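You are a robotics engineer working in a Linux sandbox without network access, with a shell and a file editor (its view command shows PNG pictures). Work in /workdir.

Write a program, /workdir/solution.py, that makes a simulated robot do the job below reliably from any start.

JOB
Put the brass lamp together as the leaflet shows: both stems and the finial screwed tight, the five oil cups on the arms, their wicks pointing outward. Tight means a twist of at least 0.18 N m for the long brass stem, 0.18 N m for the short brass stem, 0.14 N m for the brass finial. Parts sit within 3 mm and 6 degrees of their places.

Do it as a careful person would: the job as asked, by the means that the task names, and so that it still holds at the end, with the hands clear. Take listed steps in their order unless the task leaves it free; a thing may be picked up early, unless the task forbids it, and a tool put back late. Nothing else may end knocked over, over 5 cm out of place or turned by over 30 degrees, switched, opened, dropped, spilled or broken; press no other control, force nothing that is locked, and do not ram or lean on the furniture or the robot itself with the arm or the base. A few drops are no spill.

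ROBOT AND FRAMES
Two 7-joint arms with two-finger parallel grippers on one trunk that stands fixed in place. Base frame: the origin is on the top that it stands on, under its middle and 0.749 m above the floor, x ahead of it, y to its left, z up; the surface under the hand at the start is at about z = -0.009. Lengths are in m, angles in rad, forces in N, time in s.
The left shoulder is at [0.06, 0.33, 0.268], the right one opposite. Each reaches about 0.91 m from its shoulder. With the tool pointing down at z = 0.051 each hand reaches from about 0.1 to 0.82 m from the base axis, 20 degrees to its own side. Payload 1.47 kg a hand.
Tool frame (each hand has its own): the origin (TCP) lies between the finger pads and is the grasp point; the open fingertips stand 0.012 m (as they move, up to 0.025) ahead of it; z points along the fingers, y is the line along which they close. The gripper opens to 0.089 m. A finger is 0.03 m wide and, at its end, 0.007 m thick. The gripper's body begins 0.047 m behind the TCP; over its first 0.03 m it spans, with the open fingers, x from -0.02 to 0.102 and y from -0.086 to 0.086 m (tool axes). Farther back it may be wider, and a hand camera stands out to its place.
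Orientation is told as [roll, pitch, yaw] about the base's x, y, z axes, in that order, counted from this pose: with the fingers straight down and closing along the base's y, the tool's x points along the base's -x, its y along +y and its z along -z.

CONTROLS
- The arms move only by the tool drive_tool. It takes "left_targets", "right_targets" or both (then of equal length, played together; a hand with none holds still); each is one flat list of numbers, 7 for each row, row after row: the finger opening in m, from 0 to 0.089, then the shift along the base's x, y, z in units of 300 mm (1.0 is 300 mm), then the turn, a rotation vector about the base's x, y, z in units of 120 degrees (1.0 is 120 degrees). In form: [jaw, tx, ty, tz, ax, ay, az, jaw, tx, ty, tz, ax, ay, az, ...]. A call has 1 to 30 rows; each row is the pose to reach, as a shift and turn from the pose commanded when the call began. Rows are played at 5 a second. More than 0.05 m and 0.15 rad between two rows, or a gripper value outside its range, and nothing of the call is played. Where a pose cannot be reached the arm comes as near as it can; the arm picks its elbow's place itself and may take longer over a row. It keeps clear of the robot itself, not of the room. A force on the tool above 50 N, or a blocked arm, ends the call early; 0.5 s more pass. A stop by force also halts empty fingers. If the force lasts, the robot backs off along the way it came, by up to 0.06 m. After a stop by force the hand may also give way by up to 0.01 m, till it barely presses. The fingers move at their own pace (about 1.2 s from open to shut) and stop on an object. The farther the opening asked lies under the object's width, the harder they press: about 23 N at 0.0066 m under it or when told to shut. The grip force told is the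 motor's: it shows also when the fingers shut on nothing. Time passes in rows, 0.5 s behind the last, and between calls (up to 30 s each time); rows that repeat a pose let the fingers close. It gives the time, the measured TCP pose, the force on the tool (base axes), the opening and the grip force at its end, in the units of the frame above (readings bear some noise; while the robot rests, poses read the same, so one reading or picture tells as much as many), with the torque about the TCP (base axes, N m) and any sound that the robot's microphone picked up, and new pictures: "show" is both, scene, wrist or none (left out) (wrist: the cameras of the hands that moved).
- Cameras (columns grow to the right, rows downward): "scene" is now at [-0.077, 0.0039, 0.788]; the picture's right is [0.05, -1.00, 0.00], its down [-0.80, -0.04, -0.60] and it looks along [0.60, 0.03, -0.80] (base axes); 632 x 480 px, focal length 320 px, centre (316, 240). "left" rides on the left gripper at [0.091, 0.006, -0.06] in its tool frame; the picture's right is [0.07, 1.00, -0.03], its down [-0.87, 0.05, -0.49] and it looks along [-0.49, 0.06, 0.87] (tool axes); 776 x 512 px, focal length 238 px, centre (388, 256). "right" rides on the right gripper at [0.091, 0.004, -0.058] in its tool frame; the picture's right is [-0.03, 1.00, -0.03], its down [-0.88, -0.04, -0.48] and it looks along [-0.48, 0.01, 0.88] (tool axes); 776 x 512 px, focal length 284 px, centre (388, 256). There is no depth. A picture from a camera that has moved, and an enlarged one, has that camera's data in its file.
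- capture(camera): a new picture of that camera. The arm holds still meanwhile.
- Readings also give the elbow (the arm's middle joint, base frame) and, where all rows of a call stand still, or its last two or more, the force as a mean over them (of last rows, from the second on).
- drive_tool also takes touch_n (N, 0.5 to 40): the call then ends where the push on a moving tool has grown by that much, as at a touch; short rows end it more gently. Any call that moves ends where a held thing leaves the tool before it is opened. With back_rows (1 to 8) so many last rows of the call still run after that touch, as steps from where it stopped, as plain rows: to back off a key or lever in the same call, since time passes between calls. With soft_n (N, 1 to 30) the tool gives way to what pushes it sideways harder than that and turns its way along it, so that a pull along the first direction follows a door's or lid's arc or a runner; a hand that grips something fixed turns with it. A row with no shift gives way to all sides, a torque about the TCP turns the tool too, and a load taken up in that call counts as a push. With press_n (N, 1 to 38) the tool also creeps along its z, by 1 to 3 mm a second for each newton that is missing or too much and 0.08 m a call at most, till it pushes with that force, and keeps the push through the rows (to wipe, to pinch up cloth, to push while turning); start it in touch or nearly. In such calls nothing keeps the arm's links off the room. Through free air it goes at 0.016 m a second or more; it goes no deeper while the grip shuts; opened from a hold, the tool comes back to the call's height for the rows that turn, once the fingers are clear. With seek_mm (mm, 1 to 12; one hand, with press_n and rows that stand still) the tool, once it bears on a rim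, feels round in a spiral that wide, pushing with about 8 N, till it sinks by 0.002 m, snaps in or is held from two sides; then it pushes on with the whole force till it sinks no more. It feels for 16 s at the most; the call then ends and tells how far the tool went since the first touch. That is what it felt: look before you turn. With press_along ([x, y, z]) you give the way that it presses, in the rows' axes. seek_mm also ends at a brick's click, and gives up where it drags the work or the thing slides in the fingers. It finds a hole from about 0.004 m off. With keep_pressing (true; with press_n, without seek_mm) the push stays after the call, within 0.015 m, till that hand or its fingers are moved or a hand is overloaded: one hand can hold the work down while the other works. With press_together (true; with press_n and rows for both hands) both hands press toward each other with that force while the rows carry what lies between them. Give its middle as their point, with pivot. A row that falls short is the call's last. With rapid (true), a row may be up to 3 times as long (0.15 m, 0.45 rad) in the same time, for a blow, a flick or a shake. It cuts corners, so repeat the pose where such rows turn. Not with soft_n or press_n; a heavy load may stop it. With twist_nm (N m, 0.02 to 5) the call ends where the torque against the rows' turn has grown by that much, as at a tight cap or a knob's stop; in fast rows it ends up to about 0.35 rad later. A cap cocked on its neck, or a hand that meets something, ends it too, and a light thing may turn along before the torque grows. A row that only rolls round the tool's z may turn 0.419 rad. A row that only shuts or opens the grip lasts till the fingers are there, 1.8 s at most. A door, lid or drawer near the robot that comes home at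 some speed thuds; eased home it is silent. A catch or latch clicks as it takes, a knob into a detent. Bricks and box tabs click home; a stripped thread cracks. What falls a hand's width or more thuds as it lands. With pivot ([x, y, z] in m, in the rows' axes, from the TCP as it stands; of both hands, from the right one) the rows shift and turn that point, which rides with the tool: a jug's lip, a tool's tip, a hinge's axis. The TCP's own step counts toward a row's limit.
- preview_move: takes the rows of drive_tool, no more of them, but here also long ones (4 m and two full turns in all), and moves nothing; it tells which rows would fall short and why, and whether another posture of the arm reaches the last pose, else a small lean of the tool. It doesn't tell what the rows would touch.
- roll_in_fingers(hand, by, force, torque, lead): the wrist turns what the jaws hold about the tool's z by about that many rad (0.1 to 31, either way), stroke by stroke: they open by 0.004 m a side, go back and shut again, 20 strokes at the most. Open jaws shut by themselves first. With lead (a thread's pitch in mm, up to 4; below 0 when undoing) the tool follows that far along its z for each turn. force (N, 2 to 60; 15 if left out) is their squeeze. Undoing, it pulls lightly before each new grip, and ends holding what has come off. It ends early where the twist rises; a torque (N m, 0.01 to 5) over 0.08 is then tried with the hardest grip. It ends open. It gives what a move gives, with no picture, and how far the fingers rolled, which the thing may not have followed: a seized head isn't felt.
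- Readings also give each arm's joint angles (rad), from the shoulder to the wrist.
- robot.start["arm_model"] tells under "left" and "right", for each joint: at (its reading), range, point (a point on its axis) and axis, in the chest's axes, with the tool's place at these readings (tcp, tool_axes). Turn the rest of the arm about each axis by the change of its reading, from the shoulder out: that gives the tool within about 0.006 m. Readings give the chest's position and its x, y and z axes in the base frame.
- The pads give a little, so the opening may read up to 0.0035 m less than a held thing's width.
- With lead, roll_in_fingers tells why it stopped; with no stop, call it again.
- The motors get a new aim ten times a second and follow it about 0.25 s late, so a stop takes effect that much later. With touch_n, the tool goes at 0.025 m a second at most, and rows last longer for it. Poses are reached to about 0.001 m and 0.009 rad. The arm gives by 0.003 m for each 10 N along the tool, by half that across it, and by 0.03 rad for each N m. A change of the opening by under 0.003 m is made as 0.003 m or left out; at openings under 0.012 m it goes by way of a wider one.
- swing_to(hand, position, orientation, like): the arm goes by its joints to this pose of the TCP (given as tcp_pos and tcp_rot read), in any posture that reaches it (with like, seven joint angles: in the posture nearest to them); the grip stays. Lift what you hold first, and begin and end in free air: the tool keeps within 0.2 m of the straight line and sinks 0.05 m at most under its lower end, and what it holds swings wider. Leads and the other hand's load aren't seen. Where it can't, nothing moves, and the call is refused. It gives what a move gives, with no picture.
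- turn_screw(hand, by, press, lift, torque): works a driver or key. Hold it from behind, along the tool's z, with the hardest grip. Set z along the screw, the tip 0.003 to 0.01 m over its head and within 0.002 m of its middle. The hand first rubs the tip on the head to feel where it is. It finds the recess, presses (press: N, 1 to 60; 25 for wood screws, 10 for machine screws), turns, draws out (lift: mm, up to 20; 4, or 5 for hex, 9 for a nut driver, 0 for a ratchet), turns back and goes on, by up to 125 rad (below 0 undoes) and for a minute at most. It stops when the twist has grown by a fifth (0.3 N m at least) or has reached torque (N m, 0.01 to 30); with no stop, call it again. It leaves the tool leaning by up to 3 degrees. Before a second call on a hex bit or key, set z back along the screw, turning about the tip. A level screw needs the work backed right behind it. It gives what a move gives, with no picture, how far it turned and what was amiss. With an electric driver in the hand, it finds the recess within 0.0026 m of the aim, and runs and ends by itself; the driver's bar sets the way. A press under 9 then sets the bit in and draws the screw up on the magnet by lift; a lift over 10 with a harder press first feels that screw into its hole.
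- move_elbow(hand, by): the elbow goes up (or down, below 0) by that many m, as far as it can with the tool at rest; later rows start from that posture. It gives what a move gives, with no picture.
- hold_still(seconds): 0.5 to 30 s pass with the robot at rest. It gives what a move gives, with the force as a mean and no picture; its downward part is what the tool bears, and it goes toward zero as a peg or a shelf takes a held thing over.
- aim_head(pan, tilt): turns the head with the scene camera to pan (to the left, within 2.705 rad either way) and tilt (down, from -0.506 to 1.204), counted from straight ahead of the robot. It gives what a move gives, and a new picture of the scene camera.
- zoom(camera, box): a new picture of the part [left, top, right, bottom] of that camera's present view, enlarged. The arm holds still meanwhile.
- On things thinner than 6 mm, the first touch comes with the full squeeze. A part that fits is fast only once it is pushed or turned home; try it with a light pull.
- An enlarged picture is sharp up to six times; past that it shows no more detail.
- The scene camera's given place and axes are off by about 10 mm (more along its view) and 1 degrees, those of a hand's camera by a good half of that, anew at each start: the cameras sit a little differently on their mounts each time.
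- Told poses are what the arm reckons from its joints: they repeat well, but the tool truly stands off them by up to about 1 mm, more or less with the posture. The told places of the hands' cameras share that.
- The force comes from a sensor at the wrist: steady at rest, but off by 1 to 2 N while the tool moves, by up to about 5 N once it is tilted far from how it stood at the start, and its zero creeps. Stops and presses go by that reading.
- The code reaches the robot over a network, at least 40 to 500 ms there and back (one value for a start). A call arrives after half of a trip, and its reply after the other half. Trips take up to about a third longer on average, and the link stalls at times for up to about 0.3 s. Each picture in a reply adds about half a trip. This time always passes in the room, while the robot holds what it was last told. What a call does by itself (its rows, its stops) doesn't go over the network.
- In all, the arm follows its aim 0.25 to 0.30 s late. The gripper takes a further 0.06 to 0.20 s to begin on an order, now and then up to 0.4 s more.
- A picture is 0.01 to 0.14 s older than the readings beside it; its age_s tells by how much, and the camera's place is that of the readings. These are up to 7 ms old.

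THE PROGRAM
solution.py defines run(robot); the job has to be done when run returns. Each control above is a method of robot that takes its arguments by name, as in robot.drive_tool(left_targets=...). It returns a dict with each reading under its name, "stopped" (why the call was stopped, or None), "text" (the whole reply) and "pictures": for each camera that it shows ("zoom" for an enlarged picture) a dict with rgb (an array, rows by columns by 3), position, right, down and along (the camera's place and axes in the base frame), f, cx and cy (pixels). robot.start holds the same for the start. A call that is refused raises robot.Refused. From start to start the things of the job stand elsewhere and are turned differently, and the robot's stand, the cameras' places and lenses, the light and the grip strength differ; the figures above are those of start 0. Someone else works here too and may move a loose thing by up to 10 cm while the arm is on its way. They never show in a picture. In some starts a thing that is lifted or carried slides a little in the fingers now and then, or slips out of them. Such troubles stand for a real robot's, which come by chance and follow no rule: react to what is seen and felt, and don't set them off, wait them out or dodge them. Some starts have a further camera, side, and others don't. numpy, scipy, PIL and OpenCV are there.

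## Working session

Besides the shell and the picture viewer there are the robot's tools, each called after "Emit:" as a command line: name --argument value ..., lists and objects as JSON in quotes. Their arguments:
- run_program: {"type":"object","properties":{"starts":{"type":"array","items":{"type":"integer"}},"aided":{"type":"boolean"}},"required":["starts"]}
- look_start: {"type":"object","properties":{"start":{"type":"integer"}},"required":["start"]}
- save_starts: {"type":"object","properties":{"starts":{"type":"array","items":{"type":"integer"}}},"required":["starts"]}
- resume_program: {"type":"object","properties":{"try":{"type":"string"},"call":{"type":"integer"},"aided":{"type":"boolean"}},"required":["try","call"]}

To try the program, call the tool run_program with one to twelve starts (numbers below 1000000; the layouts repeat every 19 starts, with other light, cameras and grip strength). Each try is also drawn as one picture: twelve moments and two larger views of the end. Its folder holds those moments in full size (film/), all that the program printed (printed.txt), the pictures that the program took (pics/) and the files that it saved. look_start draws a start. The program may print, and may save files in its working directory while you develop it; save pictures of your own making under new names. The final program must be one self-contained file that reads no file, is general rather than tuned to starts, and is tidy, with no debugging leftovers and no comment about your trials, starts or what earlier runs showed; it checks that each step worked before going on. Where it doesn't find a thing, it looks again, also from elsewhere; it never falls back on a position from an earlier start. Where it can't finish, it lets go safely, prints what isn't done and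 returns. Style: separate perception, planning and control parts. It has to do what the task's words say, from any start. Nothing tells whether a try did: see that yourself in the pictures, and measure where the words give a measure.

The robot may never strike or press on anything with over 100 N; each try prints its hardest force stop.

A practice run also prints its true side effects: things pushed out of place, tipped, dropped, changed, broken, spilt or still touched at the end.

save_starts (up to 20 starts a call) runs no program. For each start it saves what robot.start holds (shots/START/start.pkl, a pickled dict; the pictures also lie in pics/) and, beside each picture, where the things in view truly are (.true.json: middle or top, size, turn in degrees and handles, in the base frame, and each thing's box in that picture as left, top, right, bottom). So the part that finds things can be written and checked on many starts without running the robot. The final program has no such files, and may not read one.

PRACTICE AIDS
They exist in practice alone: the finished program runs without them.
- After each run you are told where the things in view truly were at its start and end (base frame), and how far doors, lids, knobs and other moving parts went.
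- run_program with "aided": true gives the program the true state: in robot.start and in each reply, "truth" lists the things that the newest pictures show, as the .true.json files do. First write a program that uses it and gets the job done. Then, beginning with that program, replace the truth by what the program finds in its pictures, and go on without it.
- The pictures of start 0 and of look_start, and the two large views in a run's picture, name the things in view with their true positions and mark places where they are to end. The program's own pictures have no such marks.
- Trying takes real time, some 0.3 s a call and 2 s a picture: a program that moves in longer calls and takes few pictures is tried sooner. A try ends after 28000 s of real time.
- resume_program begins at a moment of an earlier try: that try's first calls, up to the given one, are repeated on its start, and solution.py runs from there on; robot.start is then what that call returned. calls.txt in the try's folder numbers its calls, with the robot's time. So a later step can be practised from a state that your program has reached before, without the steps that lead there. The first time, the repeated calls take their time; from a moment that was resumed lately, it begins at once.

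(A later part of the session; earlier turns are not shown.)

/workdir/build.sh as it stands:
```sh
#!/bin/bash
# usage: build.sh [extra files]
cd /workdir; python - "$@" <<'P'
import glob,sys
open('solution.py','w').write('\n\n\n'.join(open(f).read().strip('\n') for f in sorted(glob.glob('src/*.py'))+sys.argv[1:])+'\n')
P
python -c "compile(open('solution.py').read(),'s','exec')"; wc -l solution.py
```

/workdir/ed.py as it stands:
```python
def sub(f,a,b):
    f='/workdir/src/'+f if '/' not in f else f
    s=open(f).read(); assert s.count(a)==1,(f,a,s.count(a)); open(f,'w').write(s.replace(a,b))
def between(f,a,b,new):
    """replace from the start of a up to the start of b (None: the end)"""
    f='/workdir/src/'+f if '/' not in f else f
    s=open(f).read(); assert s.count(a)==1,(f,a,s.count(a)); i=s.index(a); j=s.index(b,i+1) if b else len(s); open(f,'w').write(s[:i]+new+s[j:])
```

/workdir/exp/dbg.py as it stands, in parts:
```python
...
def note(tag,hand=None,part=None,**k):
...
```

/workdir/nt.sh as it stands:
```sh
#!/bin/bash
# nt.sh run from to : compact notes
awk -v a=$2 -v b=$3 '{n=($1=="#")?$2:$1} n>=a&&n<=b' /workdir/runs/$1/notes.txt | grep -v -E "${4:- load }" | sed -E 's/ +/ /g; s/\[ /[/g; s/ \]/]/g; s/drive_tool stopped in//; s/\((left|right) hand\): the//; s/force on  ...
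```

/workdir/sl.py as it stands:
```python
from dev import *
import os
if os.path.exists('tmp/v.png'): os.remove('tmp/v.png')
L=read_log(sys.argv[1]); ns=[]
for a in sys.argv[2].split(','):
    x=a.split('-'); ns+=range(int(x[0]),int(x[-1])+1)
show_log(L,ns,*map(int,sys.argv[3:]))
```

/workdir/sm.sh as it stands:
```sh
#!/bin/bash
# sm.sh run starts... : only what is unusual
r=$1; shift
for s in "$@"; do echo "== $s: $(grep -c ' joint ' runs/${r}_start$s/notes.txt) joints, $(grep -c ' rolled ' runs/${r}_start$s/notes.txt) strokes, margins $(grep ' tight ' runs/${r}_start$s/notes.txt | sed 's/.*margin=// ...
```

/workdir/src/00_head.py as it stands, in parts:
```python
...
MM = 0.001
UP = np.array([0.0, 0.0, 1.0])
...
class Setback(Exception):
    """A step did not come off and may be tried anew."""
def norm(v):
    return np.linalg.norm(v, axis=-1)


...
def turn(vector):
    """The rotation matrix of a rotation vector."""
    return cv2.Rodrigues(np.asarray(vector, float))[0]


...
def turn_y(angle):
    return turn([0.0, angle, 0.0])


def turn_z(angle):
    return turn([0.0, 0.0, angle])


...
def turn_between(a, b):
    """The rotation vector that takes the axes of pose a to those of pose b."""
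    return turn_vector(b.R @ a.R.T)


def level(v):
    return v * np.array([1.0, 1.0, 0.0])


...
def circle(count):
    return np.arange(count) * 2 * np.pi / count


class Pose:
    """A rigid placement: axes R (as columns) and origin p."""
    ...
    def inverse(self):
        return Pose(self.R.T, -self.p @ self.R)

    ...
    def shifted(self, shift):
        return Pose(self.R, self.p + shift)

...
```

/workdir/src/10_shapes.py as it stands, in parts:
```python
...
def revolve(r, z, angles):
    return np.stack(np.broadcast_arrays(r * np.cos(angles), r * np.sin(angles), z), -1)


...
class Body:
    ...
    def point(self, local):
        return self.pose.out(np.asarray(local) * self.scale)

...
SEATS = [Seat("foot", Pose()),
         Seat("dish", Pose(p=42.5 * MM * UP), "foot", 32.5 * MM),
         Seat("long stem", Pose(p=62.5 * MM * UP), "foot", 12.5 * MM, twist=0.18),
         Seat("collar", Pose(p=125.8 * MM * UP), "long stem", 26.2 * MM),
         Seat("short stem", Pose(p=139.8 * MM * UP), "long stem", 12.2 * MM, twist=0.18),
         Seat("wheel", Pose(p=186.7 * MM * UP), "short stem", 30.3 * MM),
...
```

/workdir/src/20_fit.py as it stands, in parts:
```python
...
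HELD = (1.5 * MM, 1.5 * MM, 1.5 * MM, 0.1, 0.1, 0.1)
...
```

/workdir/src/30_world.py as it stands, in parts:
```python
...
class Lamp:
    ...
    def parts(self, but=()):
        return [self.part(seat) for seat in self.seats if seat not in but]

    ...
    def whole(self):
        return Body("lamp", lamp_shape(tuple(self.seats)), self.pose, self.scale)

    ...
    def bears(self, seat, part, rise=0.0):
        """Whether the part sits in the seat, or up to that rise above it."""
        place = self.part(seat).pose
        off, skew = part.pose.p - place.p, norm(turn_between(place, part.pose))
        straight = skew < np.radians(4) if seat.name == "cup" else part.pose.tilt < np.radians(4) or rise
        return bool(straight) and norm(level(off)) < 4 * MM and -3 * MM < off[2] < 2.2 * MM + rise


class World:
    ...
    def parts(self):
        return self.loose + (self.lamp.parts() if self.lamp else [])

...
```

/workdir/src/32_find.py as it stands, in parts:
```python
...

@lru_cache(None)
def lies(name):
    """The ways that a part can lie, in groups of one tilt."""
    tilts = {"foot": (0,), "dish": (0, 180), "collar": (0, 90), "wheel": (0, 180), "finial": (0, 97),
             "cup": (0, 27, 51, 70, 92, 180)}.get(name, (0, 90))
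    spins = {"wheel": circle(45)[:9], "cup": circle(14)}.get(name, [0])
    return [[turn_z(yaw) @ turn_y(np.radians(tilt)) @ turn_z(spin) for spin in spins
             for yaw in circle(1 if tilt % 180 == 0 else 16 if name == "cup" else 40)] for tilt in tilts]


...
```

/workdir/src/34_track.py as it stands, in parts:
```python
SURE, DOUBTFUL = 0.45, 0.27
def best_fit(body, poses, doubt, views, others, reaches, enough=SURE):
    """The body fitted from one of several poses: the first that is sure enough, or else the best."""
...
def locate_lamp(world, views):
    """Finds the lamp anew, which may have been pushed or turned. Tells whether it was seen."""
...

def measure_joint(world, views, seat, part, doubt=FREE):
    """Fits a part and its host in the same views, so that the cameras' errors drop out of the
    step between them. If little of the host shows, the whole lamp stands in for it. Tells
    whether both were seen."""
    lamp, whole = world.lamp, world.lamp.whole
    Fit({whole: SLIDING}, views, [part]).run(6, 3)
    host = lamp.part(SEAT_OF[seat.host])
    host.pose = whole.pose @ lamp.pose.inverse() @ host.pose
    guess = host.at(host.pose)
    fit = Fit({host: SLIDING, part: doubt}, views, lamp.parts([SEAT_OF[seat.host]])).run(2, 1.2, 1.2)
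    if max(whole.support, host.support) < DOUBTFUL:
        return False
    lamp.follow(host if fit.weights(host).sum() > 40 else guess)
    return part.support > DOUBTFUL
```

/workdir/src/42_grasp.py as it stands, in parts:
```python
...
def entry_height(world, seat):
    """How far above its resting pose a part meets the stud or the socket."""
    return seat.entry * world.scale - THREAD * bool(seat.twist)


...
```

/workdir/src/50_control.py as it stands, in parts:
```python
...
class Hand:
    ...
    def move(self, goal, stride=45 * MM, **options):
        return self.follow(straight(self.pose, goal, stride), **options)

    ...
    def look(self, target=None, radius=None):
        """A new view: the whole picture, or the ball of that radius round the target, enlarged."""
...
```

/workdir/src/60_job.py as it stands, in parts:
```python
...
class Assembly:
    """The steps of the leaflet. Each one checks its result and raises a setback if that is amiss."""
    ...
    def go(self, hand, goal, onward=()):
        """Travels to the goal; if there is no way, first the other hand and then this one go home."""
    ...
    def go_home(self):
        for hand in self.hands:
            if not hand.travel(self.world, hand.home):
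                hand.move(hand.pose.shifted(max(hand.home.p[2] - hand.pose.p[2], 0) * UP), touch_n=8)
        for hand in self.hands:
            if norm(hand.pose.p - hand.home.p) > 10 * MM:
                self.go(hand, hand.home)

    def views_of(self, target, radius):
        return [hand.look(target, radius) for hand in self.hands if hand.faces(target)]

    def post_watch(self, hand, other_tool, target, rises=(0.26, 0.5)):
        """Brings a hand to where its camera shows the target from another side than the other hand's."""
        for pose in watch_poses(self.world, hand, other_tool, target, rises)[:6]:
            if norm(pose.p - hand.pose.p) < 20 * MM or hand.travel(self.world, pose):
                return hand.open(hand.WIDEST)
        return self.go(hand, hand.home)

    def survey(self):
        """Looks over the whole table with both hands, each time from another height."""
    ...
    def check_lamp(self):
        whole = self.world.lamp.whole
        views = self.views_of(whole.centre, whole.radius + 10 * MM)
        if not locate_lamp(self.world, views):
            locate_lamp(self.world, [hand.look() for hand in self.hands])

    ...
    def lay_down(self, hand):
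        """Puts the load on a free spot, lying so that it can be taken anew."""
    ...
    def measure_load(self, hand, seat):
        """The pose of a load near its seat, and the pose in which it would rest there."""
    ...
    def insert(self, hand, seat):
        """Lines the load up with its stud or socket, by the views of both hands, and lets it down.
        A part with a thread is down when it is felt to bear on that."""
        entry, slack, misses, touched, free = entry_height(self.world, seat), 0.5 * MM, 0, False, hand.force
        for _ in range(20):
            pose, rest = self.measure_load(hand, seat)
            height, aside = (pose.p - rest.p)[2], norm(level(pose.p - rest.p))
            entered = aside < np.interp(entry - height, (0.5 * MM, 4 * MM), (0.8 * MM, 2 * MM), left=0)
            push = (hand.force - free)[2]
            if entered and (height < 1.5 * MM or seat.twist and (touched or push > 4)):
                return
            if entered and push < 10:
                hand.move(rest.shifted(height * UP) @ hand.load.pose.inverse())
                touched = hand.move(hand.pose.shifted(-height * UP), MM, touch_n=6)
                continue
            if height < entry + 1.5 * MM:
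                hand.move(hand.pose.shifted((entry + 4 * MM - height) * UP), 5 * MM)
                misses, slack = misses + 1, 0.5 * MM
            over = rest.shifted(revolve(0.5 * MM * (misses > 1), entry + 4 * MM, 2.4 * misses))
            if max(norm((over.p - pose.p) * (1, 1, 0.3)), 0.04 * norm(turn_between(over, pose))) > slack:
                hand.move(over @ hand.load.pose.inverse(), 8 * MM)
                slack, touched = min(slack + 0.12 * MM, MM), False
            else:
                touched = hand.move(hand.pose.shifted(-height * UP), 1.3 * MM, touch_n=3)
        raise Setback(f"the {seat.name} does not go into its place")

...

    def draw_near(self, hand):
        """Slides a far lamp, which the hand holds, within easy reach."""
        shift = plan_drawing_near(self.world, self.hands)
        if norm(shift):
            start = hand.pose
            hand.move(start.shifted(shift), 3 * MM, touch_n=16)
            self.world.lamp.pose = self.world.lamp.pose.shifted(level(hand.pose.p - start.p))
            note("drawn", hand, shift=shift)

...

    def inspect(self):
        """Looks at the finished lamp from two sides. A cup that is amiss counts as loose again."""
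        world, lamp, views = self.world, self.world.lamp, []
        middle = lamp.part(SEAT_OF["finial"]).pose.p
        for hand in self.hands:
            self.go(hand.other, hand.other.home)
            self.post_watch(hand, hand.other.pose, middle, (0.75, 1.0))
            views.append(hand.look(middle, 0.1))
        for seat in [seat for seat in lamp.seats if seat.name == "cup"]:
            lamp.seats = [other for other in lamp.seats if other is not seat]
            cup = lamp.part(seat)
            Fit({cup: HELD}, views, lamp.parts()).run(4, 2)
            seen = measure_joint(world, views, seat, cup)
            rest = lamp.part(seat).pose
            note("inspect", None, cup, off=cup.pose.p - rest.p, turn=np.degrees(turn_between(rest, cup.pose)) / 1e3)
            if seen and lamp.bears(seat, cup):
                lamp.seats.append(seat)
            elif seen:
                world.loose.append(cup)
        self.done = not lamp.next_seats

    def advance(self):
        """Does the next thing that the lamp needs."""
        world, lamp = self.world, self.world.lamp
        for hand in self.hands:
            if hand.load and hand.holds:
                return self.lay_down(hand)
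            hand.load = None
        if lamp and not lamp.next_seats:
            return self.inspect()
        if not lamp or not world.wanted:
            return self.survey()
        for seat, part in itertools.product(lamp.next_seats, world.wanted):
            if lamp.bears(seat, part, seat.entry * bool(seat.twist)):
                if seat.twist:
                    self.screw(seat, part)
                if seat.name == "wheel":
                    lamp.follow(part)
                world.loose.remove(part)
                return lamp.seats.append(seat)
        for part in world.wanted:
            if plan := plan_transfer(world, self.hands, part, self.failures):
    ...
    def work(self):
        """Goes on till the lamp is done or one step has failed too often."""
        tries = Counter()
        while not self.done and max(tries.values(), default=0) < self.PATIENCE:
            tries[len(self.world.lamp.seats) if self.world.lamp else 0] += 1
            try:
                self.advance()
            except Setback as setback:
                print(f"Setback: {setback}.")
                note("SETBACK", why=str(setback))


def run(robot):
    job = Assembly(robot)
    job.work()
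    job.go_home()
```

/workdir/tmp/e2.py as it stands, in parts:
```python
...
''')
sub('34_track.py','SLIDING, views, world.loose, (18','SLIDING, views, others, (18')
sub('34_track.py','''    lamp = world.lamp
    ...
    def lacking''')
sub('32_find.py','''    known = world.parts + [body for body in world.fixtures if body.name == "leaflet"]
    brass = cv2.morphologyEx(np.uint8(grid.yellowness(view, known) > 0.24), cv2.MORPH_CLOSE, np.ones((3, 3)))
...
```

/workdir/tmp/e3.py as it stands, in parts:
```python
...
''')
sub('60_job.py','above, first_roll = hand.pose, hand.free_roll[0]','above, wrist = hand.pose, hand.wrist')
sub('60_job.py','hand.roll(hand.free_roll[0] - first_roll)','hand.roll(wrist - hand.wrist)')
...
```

```bash
cd /workdir && sed -i "s/|touch\$|twist\$|confirm|inspect| tight \[lr\]/|as much as was asked|amount asked|confirm|inspect| tight +[lr] /" sm.sh; for s in 26 16 3; do grep -c leant runs/022_start$s/notes.txt; done; ./nt.sh 022_start5 150 190 xx | cut -c1-200;  python sl.py 022_start5 179-187 4 400
```

```text
0
0
0
 152 342 load r p[623.7 108.7 183.2] F[-0.1 0. -1.3] g42.0/28 <collar s0.75 t0.1 T[627 108 163] t0 y-42 e[-0.1 0.9 -0.1]> moved=[-0.4 -0.03 -0.24]
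 152 342 joint r p[623.7 108.7 183.2] F[-0.1 0. -1.3] g42.0/28 <collar s0.75 t0.1 T[627 108 163] t0 y-42 e[0.1 0.7 -0.5]> off=[-0.67 0.2 31.22] turn=[0.03 -0.04 0.]
 155 350 load r p[623.8 108.9 151.8] F[-0.3 0. -1.2] g42.0/28 <collar s0.69 t0.1 T[627 108 132] t0 y-42 e[-0.3 1.2 -0.1]> moved=[0.49 0.22 -0.83]
 155 350 joint r p[623.8 108.9 151.8] F[-0.3 0. -1.2] g42.0/28 <collar s0.69 t0.1 T[627 108 132] t0 y-42 e[-0.5 1.4 -0.7]> off=[-0.49 0.12 -0.06] turn=[0.11 0.07 -0.]
 159 355 confirm <collar s0.79 t0.1 T[627 108 132] t0 y-42 e[-0.6 1.4 -0.8]> off=[-0.27 0.14 -0.13] turn=[0.05 0.05 -89.92]
 159 355 plan r p[616.6 110.1 196.5] F[-0.1 0.2 0.3] g51.6/0 kind=short stem(-70, 9) place=[0. 0. 42.]
 164 369 look r p[660.7 -175.9 71.1] F[-0.3 -0.3 0.2] g40.4/0 <short stem s0.74 t91.4 T[676 -155 15] t92 y-124 e[-0.6 -0.1 -0.9]> moved=[-0.01 0.3 -0.01]
 165 373 down r p[669.5 -162.6 29.1] F[-0.5 -0.2 0.2] g40.4/0 short=-0.01
 166 375 grip r p[670. -162.7 29.4] F[-1. -0.3 1.8] g26.4/28 width=26.36
 168 377 load r p[669.4 -162.6 67.3] F[-0.1 -0.1 -1.7] g26.4/28 <short stem s0.76 t92.0 T[675 -155 52] t92 y-118 e[0.1 0.1 -0.4]> moved=[0.23 0.43 -0.03]
 174 388 load r p[612. 110.9 218.6] F[-0.3 -0.1 -2.7] g26.4/28 <short stem s0.72 t0.1 T[628 110 210] t0 y180 e[0.7 0.8 -0.1]> moved=[-0.6 -0.29 0.77]
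 174 388 joint r p[612. 110.9 218.6] F[-0.3 -0.1 -2.7] g26.4/28 <short stem s0.72 t0.1 T[628 110 210] t0 y180 e[0.7 0.7 -0.6]> off=[0.76 2.21 29.29] turn=[0.12 -0.06 0.]
 177 391 load r p[610.9 108.6 203.7] F[0.2 -0.1 -2.6] g26.4/28 <short stem s0.72 t0.2 T[627 109 196] t0 y180 e[0.7 -0.1 -1.]> moved=[-0.57 0.58 0.02]
 177 391 joint r p[610.9 108.6 203.7] F[0.2 -0.1 -2.6] g26.4/28 <short stem s0.72 t0.3 T[627 109 196] t0 y180 e[0.7 -0.2 -1.2]> off=[-0.47 0.53 14.64] turn=[0.22 -0.13 0.]
 180 394 load r p[612.6 108.7 203.6] F[-0.1 -0.3 -2.7] g26.4/28 <short stem s0.72 t0.2 T[628 109 195] t0 y180 e[0.8 -0.1 -0.4]> moved=[0.3 -0.02 -0.59]
 180 394 joint r p[612.6 108.7 203.6] F[-0.1 -0.3 -2.7] g26.4/28 <short stem s0.71 t0.3 T[628 109 195] t0 y180 e[0.7 -0.2 -0.7]> off=[0.48 0.56 14.11] turn=[0.19 -0.19 0.]
 # 181  row 7  touch
 183 398 load r p[612.3 108.8 197.7] F[-0.8 -0.6 -1.] g26.4/28 <short stem s0.70 t0.1 T[628 108 189] t0 y180 e[0.7 0.8 -0.4]> moved=[-0.26 -0.22 0.04]
 183 398 joint r p[612.3 108.8 197.7] F[-0.8 -0.6 -1.] g26.4/28 <short stem s0.69 t0.1 T[628 108 189] t0 y180 e[0.7 0.8 -0.8]> off=[0.62 0.43 8.05] turn=[0.12 -0.05 0.]
 187 402 confirm <short stem s0.27 t0.3 T[628 108 183] t0 y180 e[0.5 0. 5.9]> off=[0.14 -0.66 11.23] turn=[-0.04 0.33 -0.06]
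 187 402 SETBACK why=the short stem is not seen in its place
```

View /workdir/tmp/v.png

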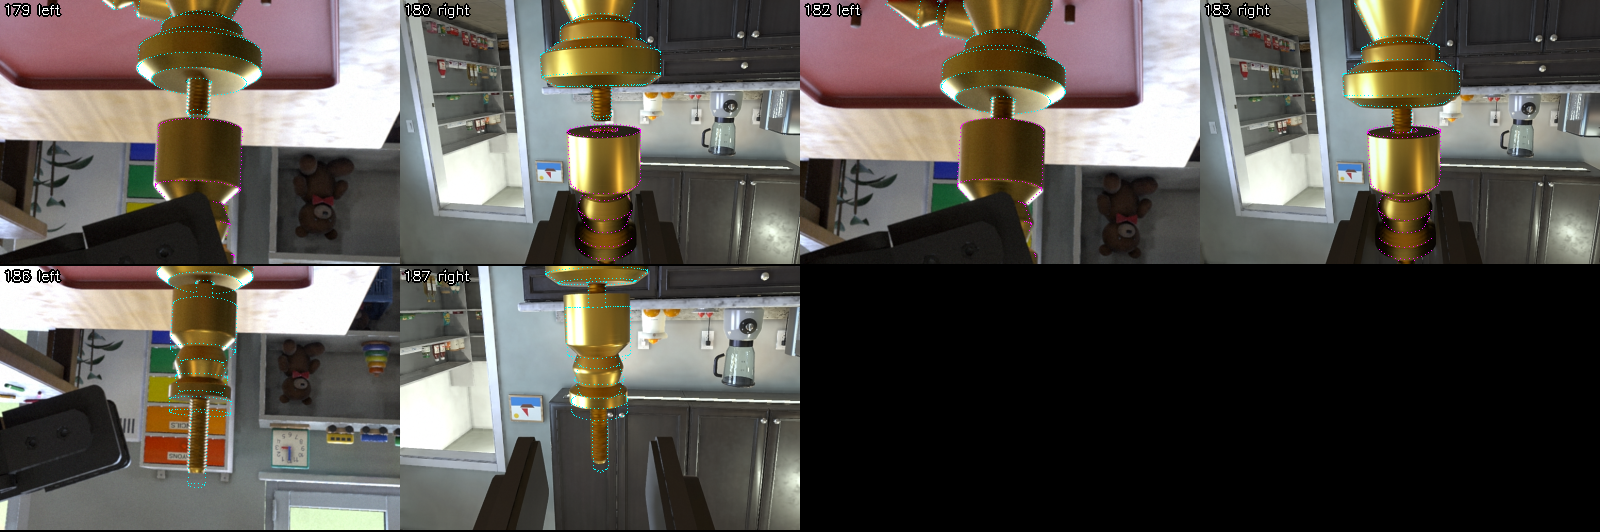

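```bash
cd /workdir && cat > tmp/e4.py <<'E'
from ed import *
sub('32_find.py','''    spins = {"wheel": circle(45)[:9], "cup": circle(14)}.get(name, [0])
    return [[turn_z(yaw) @ turn_y(np.radians(tilt)) @ turn_z(spin) for spin in spins
''','''    return [[turn_z(yaw) @ turn_y(np.radians(tilt)) @ turn_z(spin) for spin in spins(name)
''')
sub('32_find.py','''@lru_cache(None)
def lies(name)''','''def spins(name):
    """Turns of a part about its axis that make it look different."""
    return {"wheel": circle(45)[:9], "cup": circle(14)}.get(name, [0])


@lru_cache(None)
def lies(name)''')
sub('34_track.py','''def measure_joint''','''def locate_seated(lamp, views, seat, likely=()):
    """The part on the stud or in the socket of a seat: in a likely pose, or else at any height and turn."""
    part = lamp.part(seat)
    poses = [part.pose @ Pose(turn_z(spin), rise * UP)
             for rise in np.arange(0, seat.entry, 4 * MM) for spin in spins(seat.name)]
    return best_fit(part, [*likely, *poses], HELD, views, lamp.parts(), (4, 2.5, 1.5), enough=0.52)


def measure_joint''')
between('60_job.py','''        entry, slack, misses, touched, free''','''    def draw_near''','''        entry, slack, misses, firm, free = entry_height(self.world, seat), 0.5 * MM, 0, False, hand.force
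        for _ in range(20):
            pose, rest = self.measure_load(hand, seat)
            height, aside = (pose.p - rest.p)[2], norm(level(pose.p - rest.p))
            entered = aside < np.interp(entry - height, (0.5 * MM, 4 * MM), (0.8 * MM, 2 * MM), left=0)
            push = (hand.force - free)[2]
            if entered and (height < 1.5 * MM or seat.twist and (height < 3 * MM or firm or push > 5)):
                return
            if entered and push < 10:
                hand.move(rest.shifted(height * UP) @ hand.load.pose.inverse())
                firm = hand.move(hand.pose.shifted(-height * UP), MM, touch_n=6)
                continue
            if height < entry + 1.5 * MM:
                hand.move(hand.pose.shifted((entry + 4 * MM - height) * UP), 5 * MM)
                misses, slack, firm = misses + 1, 0.5 * MM, False
            over = rest.shifted(revolve(0.5 * MM * (misses > 1), entry + 4 * MM, 2.4 * misses))
            if max(norm((over.p - pose.p) * (1, 1, 0.3)), 0.04 * norm(turn_between(over, pose))) > slack:
                hand.move(over @ hand.load.pose.inverse(), 8 * MM)
                slack = min(slack + 0.12 * MM, MM)
            else:
                hand.move(hand.pose.shifted(-height * UP), 1.3 * MM, touch_n=3)
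        raise Setback(f"the {seat.name} does not go into its place")

    def confirm(self, seat, part):
        """Measures how a part that no hand holds sits on the lamp. It is forgotten if it is not there."""
        views = self.views_of(part.centre, part.radius + 15 * MM)
        part.pose = locate_seated(self.world.lamp, views, seat, [part.pose]).pose
        seen = measure_joint(self.world, views, seat, part)
        rest = self.world.lamp.part(seat).pose
        note("confirm", None, part, off=part.pose.p - rest.p, turn=np.degrees(turn_between(rest, part.pose)) / 1e3)
        if not seen:
            self.world.loose.remove(part)
            raise Setback(f"the {seat.name} is not seen in its place")

''')
between('60_job.py','''    def inspect(self):''','''    def advance''','''    def inspect(self):
        """Looks at the lamp from two sides, for a part at one of its next seats and for cups that are amiss.
        Such parts count as loose."""
        world, lamp, views = self.world, self.world.lamp, []
        seats = [seat for seat in lamp.seats if seat.name == "cup"] + lamp.next_seats
        middle = lamp.whole.point((seats[0].pose.p + 20 * MM) * UP)
        for hand in self.hands:
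            self.go(hand.other, hand.other.home)
            self.post_watch(hand, hand.other.pose, middle, (0.75, 1.0))
            views.append(hand.look(middle, 0.1))
        if not locate_lamp(world, views):
            self.check_lamp()
            raise Setback("the lamp is not where it was")
        for seat in seats:
            filled = seat in lamp.seats
            lamp.seats = [other for other in lamp.seats if other is not seat]
            part = locate_seated(lamp, views, seat)
            seen = measure_joint(world, views, seat, part) and (filled or part.support > SURE)
            rest = lamp.part(seat).pose
            note("inspect", None, part, off=part.pose.p - rest.p, turn=np.degrees(turn_between(rest, part.pose)) / 1e3)
            if seen and filled and lamp.bears(seat, part):
                lamp.seats.append(seat)
            elif seen:
                world.loose.append(part)
        self.done = not lamp.next_seats

''')
sub('60_job.py','''        if not lamp or not world.wanted:
            return self.survey()
''','''        if not lamp or not world.wanted:
            self.survey()
            return world.wanted or self.inspect()
''')
between('60_job.py','''                note("SETBACK", why=str(setback))''',None,'''                note("SETBACK", why=str(setback))

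    def finish(self):
        """Lays down what a hand still holds, takes the hands clear and tells what is left undone."""
        for hand in self.hands:
            if hand.load and hand.holds:
                with contextlib.suppress(Setback):
                    self.lay_down(hand)
        with contextlib.suppress(Setback):
            self.go_home()
        missing = [seat.name for seat in SEATS[1:] if not self.world.lamp or seat not in self.world.lamp.seats]
        if self.done:
            print("The lamp is put together.")
        else:
            print(f"Not done: {', '.join(missing) or 'the last look at the lamp'}.")


def run(robot):
    job = Assembly(robot)
    try:
        job.work()
    finally:
        job.finish()
''')
E
python tmp/e4.py; ./build.sh exp/dbg.py
```

```text
2258 solution.py
```

Emit:
run_program --starts '[1,8,9,11,12,14]' --aided true

```text
start 1: the program ran to its end; ended at 860 s after 513 calls; force stops 0; side effects: none; picture: runs/023_start1/film.png
truly, at the start (base frame, m): brass lamp foot middle [0.612, 0.05, 0.034], turned -73.0 degrees; brass drip dish middle [0.562, -0.278, 0.01], turned 146.0 degrees; brass collar middle [0.661, -0.253, 0.007], turned 5.0 degrees; brass arm wheel middle [0.57, 0.386, 0.009], turned 18.0 degrees; brass oil cup middle [0.704, 0.24, 0.019], turned -89.0 degrees; brass oil cup middle [0.648, 0.276, 0.019], turned -89.0 degrees; brass oil cup middle [0.593, 0.239, 0.019], turned -89.0 degrees; brass oil cup middle [0.537, 0.275, 0.019], turned -89.0 degrees; brass oil cup middle [0.412, 0.253, 0.005], turned 178.0 degrees; long brass stem middle [0.578, -0.088, 0.013], turned 105.0 degrees; short brass stem middle [0.683, -0.172, 0.014], turned 23.0 degrees;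 brass finial middle [0.452, -0.081, 0.008], turned -28.0 degrees; brass lamp leaflet middle [0.265, 0.018, 0.129], turned 97.0 degrees; red stem tray middle [0.595, -0.234, 0.004], turned 111.0 degrees; red cup tray middle [0.592, 0.337, 0.006], turned 91.0 degrees; teal t-shirt middle [0.325, 0.593, 0.028], its own corners (two of the hem, then the upper outer ends) [[0.319, 0.672, -0.002], [0.329, 0.6, -0.003], [0.228, 0.542, -0.003], [0.401, 0.649, -0.003]], the middle of its top edge [0.305, 0.509, 0.001], 20% lying open
truly, at the end (base frame, m): brass lamp foot middle [0.613, 0.05, 0.034], turned -76.0 degrees; brass drip dish middle [0.612, 0.05, 0.049], turned 148.0 degrees; brass collar middle [0.613, 0.05, 0.129], turned -173.0 degrees; brass arm wheel middle [0.615, 0.044, 0.192], turned -162.0 degrees; brass oil cup middle [0.558, 0.01, 0.204], turned -145.0 degrees; brass oil cup middle [0.635, 0.114, 0.204], turned 72.0 degrees; brass oil cup middle [0.634, -0.014, 0.204], turned -73.0 degrees; brass oil cup middle [0.559, 0.09, 0.204], turned 144.0 degrees; brass oil cup middle [0.681, 0.049, 0.204], turned -1.0 degrees; long brass stem middle [0.613, 0.05, 0.103], turned 106.0 degrees; short brass stem middle [0.613, 0.05, 0.174], turned 154.0 degrees; brass finial middle [0.613, 0.05, 0.229], turned 137.0 degrees; red cup tray middle [0.591, 0.337, 0.006], turned 90.0 degrees; red stem tray middle [0.595, -0.234, 0.004], turned 111.0 degrees; teal t-shirt middle [0.325, 0.593, 0.028], its own corners (two of the hem, then the upper outer ends) [[0.319, 0.672, -0.002], [0.329, 0.6, -0.003], [0.228, 0.542, -0.003], [0.401, 0.649, -0.003]], the middle of its top edge [0.305, 0.509, 0.001], 20% lying open
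The lamp is put together.

start 8: the program ran to its end; ended at 1059 s after 595 calls; force stops 0; side effects: none; picture: runs/023_start8/film.png
truly, at the start (base frame, m): brass lamp foot middle [0.527, 0.135, 0.031], turned -43.0 degrees; brass drip dish middle [0.528, -0.255, 0.008], turned 74.0 degrees; brass collar middle [0.68, -0.214, 0.005], turned 59.0 degrees; brass arm wheel middle [0.443, 0.45, 0.007], turned -160.0 degrees; brass oil cup middle [0.618, 0.36, 0.017], turned -71.0 degrees; brass oil cup middle [0.553, 0.375, 0.017], turned -88.0 degrees; brass oil cup middle [0.514, 0.323, 0.017], turned -71.0 degrees; brass oil cup middle [0.449, 0.339, 0.017], turned -71.0 degrees; brass oil cup middle [0.357, 0.38, 0.013], turned -59.0 degrees; long brass stem middle [0.491, -0.003, 0.009], turned -132.0 degrees; short brass stem middle [0.518, -0.02, 0.007], turned -74.0 degrees; brass finial middle [0.4, -0.055, 0.006], turned 17.0 degrees; red cup tray middle [0.481, 0.415, 0.004], turned 109.0 degrees; brass lamp leaflet middle [0.218, 0.023, 0.126], turned 91.0 degrees; red stem tray middle [0.583, -0.189, 0.001], turned 103.0 degrees; teal t-shirt middle [0.217, 0.618, 0.025], its own corners (two of the hem, then the upper outer ends) [[0.203, 0.696, -0.005], [0.22, 0.625, -0.005], [0.125, 0.558, -0.006], [0.287, 0.681, -0.006]], the middle of its top edge [0.204, 0.532, -0.002], 20% lying open
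truly, at the end (base frame, m): brass lamp foot middle [0.527, 0.136, 0.031], turned -46.0 degrees; brass drip dish middle [0.527, 0.135, 0.046], turned 71.0 degrees; brass collar middle [0.527, 0.136, 0.125], turned 51.0 degrees; brass arm wheel middle [0.522, 0.134, 0.188], turned 108.0 degrees; brass oil cup middle [0.527, 0.068, 0.2], turned -91.0 degrees; brass oil cup middle [0.488, 0.191, 0.2], turned 125.0 degrees; brass oil cup middle [0.567, 0.19, 0.2], turned 53.0 degrees; brass oil cup middle [0.463, 0.115, 0.2], turned -162.0 degrees; brass oil cup middle [0.591, 0.115, 0.2], turned -20.0 degrees; long brass stem middle [0.527, 0.136, 0.1], turned 58.0 degrees; short brass stem middle [0.527, 0.136, 0.171], turned 16.0 degrees; brass finial middle [0.527, 0.136, 0.226], turned 162.0 degrees; red cup tray middle [0.481, 0.415, 0.004], turned 109.0 degrees; red stem tray middle [0.583, -0.189, 0.001], turned 103.0 degrees
Setback: the fingers missed the cup.
Setback: the cup is no longer where it was.
Setback: the cup is no longer where it was.
The lamp is put together.

start 9: the program ran to its end; ended at 1039 s after 595 calls; force stops 0; side effects: none; picture: runs/023_start9/film.png
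truly, at the start (base frame, m): brass lamp foot middle [0.623, -0.008, 0.029], turned 91.0 degrees; brass drip dish middle [0.501, -0.355, 0.008], turned 21.0 degrees; brass collar middle [0.653, -0.332, 0.005], turned -120.0 degrees; brass arm wheel middle [0.631, 0.298, 0.007], turned -131.0 degrees; brass oil cup middle [0.693, 0.152, 0.016], turned -104.0 degrees; brass oil cup middle [0.65, 0.197, 0.016], turned -104.0 degrees; brass oil cup middle [0.592, 0.176, 0.016], turned -104.0 degrees; brass oil cup middle [0.549, 0.222, 0.016], turned -104.0 degrees; brass oil cup middle [0.465, 0.253, 0.004], turned 8.0 degrees; long brass stem middle [0.615, -0.127, 0.009], turned 68.0 degrees; short brass stem middle [0.588, -0.206, 0.011], turned 13.0 degrees; brass finial middle [0.465, -0.103, 0.006], turned -51.0 degrees; brass lamp leaflet middle [0.245, 0.055, 0.127], turned 96.0 degrees; red stem tray middle [0.565, -0.303, 0.001], turned 90.0 degrees; red cup tray middle [0.613, 0.265, 0.004], turned 76.0 degrees; teal t-shirt middle [0.326, 0.554, 0.026], its own corners (two of the hem, then the upper outer ends) [[0.322, 0.633, -0.004], [0.33, 0.561, -0.004], [0.226, 0.506, -0.005], [0.403, 0.607, -0.005]], the middle of its top edge [0.301, 0.47, -0.001], 20% lying open
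truly, at the end (base frame, m): brass lamp foot middle [0.611, 0.007, 0.029], turned 89.0 degrees; brass drip dish middle [0.611, 0.007, 0.044], turned -26.0 degrees; brass collar middle [0.611, 0.007, 0.118], turned -57.0 degrees; brass arm wheel middle [0.613, 0.001, 0.177], turned -163.0 degrees; brass oil cup middle [0.632, 0.067, 0.189], turned 72.0 degrees; brass oil cup middle [0.675, 0.006, 0.189], turned -1.0 degrees; brass oil cup middle [0.559, -0.03, 0.189], turned -145.0 degrees; brass oil cup middle [0.561, 0.045, 0.189], turned 143.0 degrees; brass oil cup middle [0.63, -0.053, 0.189], turned -72.0 degrees; long brass stem middle [0.611, 0.007, 0.095], turned -95.0 degrees; short brass stem middle [0.611, 0.007, 0.161], turned 6.0 degrees; brass finial middle [0.611, 0.007, 0.213], turned 116.0 degrees; red stem tray middle [0.564, -0.299, 0.001], turned 91.0 degrees; red cup tray middle [0.614, 0.265, 0.004], turned 76.0 degrees; teal t-shirt middle [0.326, 0.554, 0.026], its own corners (two of the hem, then the upper outer ends) [[0.322, 0.633, -0.004], [0.33, 0.561, -0.004], [0.226, 0.506, -0.005], [0.403, 0.607, -0.005]], the middle of its top edge [0.301, 0.47, -0.001], 20% lying open; brass lamp leaflet middle [0.245, 0.055, 0.127], turned 96.0 degrees
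Setback: the long stem is no longer where it was.
Setback: there is no way to take the cup.
Setback: there is no way to take the cup.
The lamp is put together.

start 11: the program ran to its end; ended at 919 s after 564 calls; force stops 0; side effects: none; picture: runs/023_start11/film.png
truly, at the start (base frame, m): brass lamp foot middle [0.574, 0.097, 0.035], turned 124.0 degrees; brass drip dish middle [0.528, -0.298, 0.011], turned -74.0 degrees; brass collar middle [0.629, -0.239, 0.008], turned 92.0 degrees; brass arm wheel middle [0.485, 0.504, 0.01], turned -19.0 degrees; brass oil cup middle [0.59, 0.222, 0.021], turned -105.0 degrees; brass oil cup middle [0.545, 0.273, 0.021], turned -105.0 degrees; brass oil cup middle [0.48, 0.251, 0.021], turned -105.0 degrees; brass oil cup middle [0.435, 0.302, 0.021], turned -105.0 degrees; brass oil cup middle [0.337, 0.288, 0.018], turned 77.0 degrees; long brass stem middle [0.644, -0.18, 0.017], turned 130.0 degrees; short brass stem middle [0.611, -0.05, 0.011], turned -43.0 degrees; brass finial middle [0.531, -0.015, 0.009], turned 167.0 degrees; red cup tray middle [0.506, 0.348, 0.007], turned 75.0 degrees; brass lamp leaflet middle [0.214, 0.014, 0.129], turned 87.0 degrees; red stem tray middle [0.564, -0.237, 0.005], turned 101.0 degrees; teal t-shirt middle [0.228, 0.61, 0.029], its own corners (two of the hem, then the upper outer ends) [[0.216, 0.688, -0.002], [0.231, 0.617, -0.002], [0.134, 0.552, -0.002], [0.3, 0.671, -0.002]], the middle of its top edge [0.213, 0.524, 0.002], 20% lying open
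truly, at the end (base frame, m): brass lamp foot middle [0.574, 0.097, 0.035], turned 111.0 degrees; brass drip dish middle [0.575, 0.097, 0.05], turned -147.0 degrees; brass collar middle [0.574, 0.098, 0.132], turned 90.0 degrees; brass arm wheel middle [0.577, 0.103, 0.196], turned -19.0 degrees; brass oil cup middle [0.597, 0.163, 0.208], turned 72.0 degrees; brass oil cup middle [0.595, 0.031, 0.208], turned -73.0 degrees; brass oil cup middle [0.644, 0.096, 0.208], turned -1.0 degrees; brass oil cup middle [0.518, 0.058, 0.208], turned -145.0 degrees; brass oil cup middle [0.52, 0.139, 0.208], turned 144.0 degrees; long brass stem middle [0.574, 0.097, 0.106], turned 156.0 degrees; short brass stem middle [0.574, 0.097, 0.178], turned -102.0 degrees; brass finial middle [0.574, 0.097, 0.235], turned 81.0 degrees; red cup tray middle [0.505, 0.348, 0.007], turned 75.0 degrees; red stem tray middle [0.564, -0.237, 0.005], turned 101.0 degrees; teal t-shirt middle [0.228, 0.61, 0.029], its own corners (two of the hem, then the upper outer ends) [[0.216, 0.688, -0.002], [0.231, 0.617, -0.002], [0.134, 0.552, -0.002], [0.3, 0.671, -0.002]], the middle of its top edge [0.213, 0.524, 0.002], 20% lying open
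Setback: the wheel has slipped out.
The lamp is put together.

start 12: the program ran to its end; ended at 912 s after 478 calls; force stops 0; side effects: none; picture: runs/023_start12/film.png
truly, at the start (base frame, m): brass lamp foot middle [0.465, -0.039, 0.032], turned 167.0 degrees; brass drip dish middle [0.413, -0.438, 0.008], turned 137.0 degrees; brass collar middle [0.56, -0.423, 0.005], turned 34.0 degrees; brass arm wheel middle [0.477, 0.256, 0.007], turned 5.0 degrees; brass oil cup middle [0.577, 0.1, 0.017], turned -103.0 degrees; brass oil cup middle [0.526, 0.143, 0.017], turned -97.0 degrees; brass oil cup middle [0.466, 0.113, 0.017], turned -95.0 degrees; brass oil cup middle [0.415, 0.156, 0.017], turned -97.0 degrees; brass oil cup middle [0.361, 0.298, 0.006], turned 128.0 degrees; long brass stem middle [0.556, -0.188, 0.039], turned -129.0 degrees; short brass stem middle [0.395, -0.159, 0.007], turned 101.0 degrees; brass finial middle [0.515, -0.378, 0.01], turned -178.0 degrees; red cup tray middle [0.478, 0.211, 0.004], turned 83.0 degrees; brass lamp leaflet middle [0.172, 0.001, 0.127], turned 86.0 degrees; red stem tray middle [0.487, -0.377, 0.002], turned 86.0 degrees
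truly, at the end (base frame, m): brass lamp foot middle [0.466, -0.04, 0.032], turned 164.0 degrees; brass drip dish middle [0.466, -0.04, 0.047], turned -46.0 degrees; brass collar middle [0.466, -0.04, 0.127], turned -165.0 degrees; brass arm wheel middle [0.468, -0.034, 0.19], turned -18.0 degrees; brass oil cup middle [0.487, -0.105, 0.202], turned -72.0 degrees; brass oil cup middle [0.411, -0.079, 0.202], turned -144.0 degrees; brass oil cup middle [0.411, 0.0, 0.202], turned 143.0 degrees; brass oil cup middle [0.534, -0.04, 0.202], turned 0.0 degrees; brass oil cup middle [0.487, 0.024, 0.202], turned 72.0 degrees; long brass stem middle [0.466, -0.04, 0.102], turned -12.0 degrees; short brass stem middle [0.466, -0.04, 0.173], turned 60.0 degrees; brass finial middle [0.466, -0.04, 0.228], turned 85.0 degrees; red stem tray middle [0.487, -0.377, 0.002], turned 86.0 degrees; red cup tray middle [0.477, 0.211, 0.004], turned 83.0 degrees; teal t-shirt middle [0.251, 0.502, 0.026], its own corners (two of the hem, then the upper outer ends) [[0.25, 0.582, -0.005], [0.256, 0.509, -0.005], [0.151, 0.457, -0.005], [0.33, 0.555, -0.005]], the middle of its top edge [0.226, 0.42, -0.001], 20% lying open
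The lamp is put together.

start 14: the program ran to its end; ended at 903 s after 524 calls; force stops 0; side effects: none; picture: runs/023_start14/film.png
truly, at the start (base frame, m): brass lamp foot middle [0.634, 0.021, 0.036], turned 128.0 degrees; brass drip dish middle [0.524, -0.38, 0.012], turned -177.0 degrees; brass collar middle [0.654, -0.3, 0.009], turned -77.0 degrees; brass arm wheel middle [0.566, 0.343, 0.011], turned -175.0 degrees; brass oil cup middle [0.707, 0.217, 0.021], turned -85.0 degrees; brass oil cup middle [0.648, 0.249, 0.021], turned -85.0 degrees; brass oil cup middle [0.594, 0.208, 0.021], turned -85.0 degrees; brass oil cup middle [0.535, 0.24, 0.021], turned -85.0 degrees; brass oil cup middle [0.471, 0.339, 0.01], turned -17.0 degrees; long brass stem middle [0.644, -0.243, 0.018], turned 153.0 degrees; short brass stem middle [0.448, -0.138, 0.011], turned 166.0 degrees; brass finial middle [0.592, -0.299, 0.014], turned -121.0 degrees; brass lamp leaflet middle [0.26, 0.074, 0.13], turned 97.0 degrees; red cup tray middle [0.586, 0.307, 0.008], turned 95.0 degrees; red stem tray middle [0.56, -0.306, 0.005], turned 105.0 degrees; teal t-shirt middle [0.352, 0.553, 0.029], its own corners (two of the hem, then the upper outer ends) [[0.35, 0.632, -0.001], [0.356, 0.56, -0.001], [0.252, 0.508, -0.001], [0.431, 0.604, -0.001]], the middle of its top edge [0.326, 0.47, 0.003], 20% lying open
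truly, at the end (base frame, m): brass lamp foot middle [0.629, 0.033, 0.036], turned 130.0 degrees; brass drip dish middle [0.629, 0.033, 0.051], turned 179.0 degrees; brass collar middle [0.629, 0.032, 0.133], turned -92.0 degrees; brass arm wheel middle [0.624, 0.029, 0.197], turned 124.0 degrees; brass oil cup middle [0.648, -0.034, 0.209], turned -74.0 degrees; brass oil cup middle [0.698, 0.03, 0.209], turned -2.0 degrees; brass oil cup middle [0.575, 0.075, 0.209], turned 142.0 degrees; brass oil cup middle [0.573, -0.006, 0.209], turned -146.0 degrees; brass oil cup middle [0.653, 0.097, 0.209], turned 69.0 degrees; long brass stem middle [0.629, 0.033, 0.107], turned 74.0 degrees; short brass stem middle [0.629, 0.033, 0.179], turned 90.0 degrees; brass finial middle [0.629, 0.033, 0.235], turned 57.0 degrees; red stem tray middle [0.56, -0.306, 0.005], turned 105.0 degrees; red cup tray middle [0.586, 0.307, 0.008], turned 95.0 degrees; teal t-shirt middle [0.352, 0.553, 0.029], its own corners (two of the hem, then the upper outer ends) [[0.35, 0.632, -0.001], [0.356, 0.56, -0.001], [0.252, 0.508, -0.001], [0.431, 0.604, -0.001]], the middle of its top edge [0.326, 0.47, 0.003], 20% lying open; brass lamp leaflet middle [0.26, 0.074, 0.13], turned 97.0 degrees
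The lamp is put together.
```

```bash
cd /workdir; ./sm.sh 023 1 8 9 11 12 14
```

```text
== 1: 43 joints, 15 strokes, margins 1.8 1.8 1.4 
 37 58 survey lacking={}
 # 81  row 7  touch
 # 85  row 9  touch
 # 116  row 13  twist
 # 119  row 7  touch
 # 121  row 3  twist
 121 221 tight r p[614. 49.7 101.6] F[0.3 0.4 0.1] g30.4/28 twist=[-0.01 -0.02 -0.21] margin=1.8
 # 175  row 11  touch
 # 205  row 13  twist
 # 208  row 7  touch
 # 210  row 4  twist
 210 365 tight l p[613.7 48.8 165.6] F[0. -0.6 0.1] g27.6/28 twist=[0.04 0. -0.29] margin=1.8
 # 271  row 9  touch
 # 275  row 5  touch
== 8: 41 joints, 19 strokes, margins 1.8 1.8 1.4 
 36 61 survey lacking={}
 # 104  row 14  twist
 # 107  row 6  touch
 # 109  row 4  twist
 109 221 tight r p[527.5 134.7 97.2] F[-0.5 0. 0.6] g30.4/27 twist=[0.03 0.05 -0.25] margin=1.8
 # 153  row 11  touch
 # 176  row 14  twist
 # 179  row 7  touch
 # 181  row 4  twist
 181 342 tight r p[527.5 135.2 161.9] F[1. 0.6 0.4] g28.1/28 twist=[-0.04 0.03 -0.23] margin=1.8
 # 237  row 7  touch
 # 241  row 8  touch
 # 303  row 7  twist
 # 307  row 7  twist
== 9: 42 joints, 16 strokes, margins 1.8 1.8 1.4 
 35 57 survey lacking={}
 # 51  row 26  touch
 54 117 drawn r p[609.4 4.9 64.4] F[1.7 -1.8 -1.1] g26.4/28 shift=[-14.14 14.14 0.]
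 67 140 SETBACK why=the long stem is no longer where it was
 100 192 survey lacking={}
 # 120  row 11  touch
 # 147  row 4  twist
 # 150  row 4  touch
 # 152  row 3  twist
 152 305 tight r p[611.4 5.3 89.5] F[-1.1 -0.2 -0.3] g28.4/28 twist=[-0.15 -0.01 -0.15] margin=1.8
 # 230  row 4  twist
 # 233  row 6  touch
 # 235  row 3  twist
 235 439 tight r p[611.9 5.9 150.2] F[0.6 -0.4 -0.5] g26.4/28 twist=[0.06 0.04 -0.11] margin=1.8
== 11: 50 joints, 17 strokes, margins 1.8 1.8 1.4 
 34 58 survey lacking={}
 # 83  row 7  touch
 # 87  row 4  touch
 # 113  row 7  twist
 # 116  row 6  touch
 # 118  row 6  twist
 118 209 tight r p[574.4 97.8 104.7] F[-0.4 0.4 0.1] g30.8/28 twist=[0.13 -0.12 -0.3] margin=1.8
 # 174  row 11  touch
 # 206  row 7  twist
 # 209  row 6  touch
 # 211  row 6  twist
 211 344 tight l p[574.1 97.2 170.9] F[0.5 0.1 -0.4] g28.4/28 twist=[-0.01 0.07 -0.12] margin=1.8
 # 224  row 4  held thing left the tool
 225 363 SETBACK why=the wheel has slipped out
== 12: 43 joints, 16 strokes, margins 1.8 1.8 1.4 
 35 64 survey lacking={}
 # 55  row 29  touch
 # 82  row 11  touch
 # 107  row 9  twist
 # 110  row 7  touch
 # 112  row 6  twist
 112 232 tight r p[467.4 -39.1 99.8] F[0. 0.3 0.6] g30.2/28 twist=[-0.08 0.01 -0.3] margin=1.8
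 # 167  row 11  touch
 # 193  row 10  twist
 # 196  row 8  touch
 # 198  row 11  twist
 198 382 tight r p[467.5 -39.1 164.] F[-0.4 -0.4 0.7] g28.1/28 twist=[0.06 -0.01 -0.2] margin=1.8
 # 254  row 7  touch
 # 267  row 9  touch
== 14: 53 joints, 16 strokes, margins 1.8 1.8 1.4 
 34 58 survey lacking={}
 54 121 drawn r p[628.4 33.4 73.3] F[2.7 -3.7 0.1] g27.6/23 shift=[-7.65 18.48 0.]
 # 81  row 6  touch
 # 85  row 9  touch
 # 121  row 10  twist
 # 124  row 5  touch
 # 126  row 3  twist
 126 247 tight r p[630.1 33.4 106.5] F[0.7 0.1 0.1] g31.6/25 twist=[-0.02 -0.01 -0.35] margin=1.8
 # 176  row 11  touch
 # 208  row 14  twist
 # 211  row 7  touch
 # 213  row 8  twist
 213 406 tight l p[629.4 31.3 172.] F[-1.1 0.2 -0.3] g28.3/24 twist=[-0.04 -0.01 -0.21] margin=1.8
 # 277  row 11  touch
```

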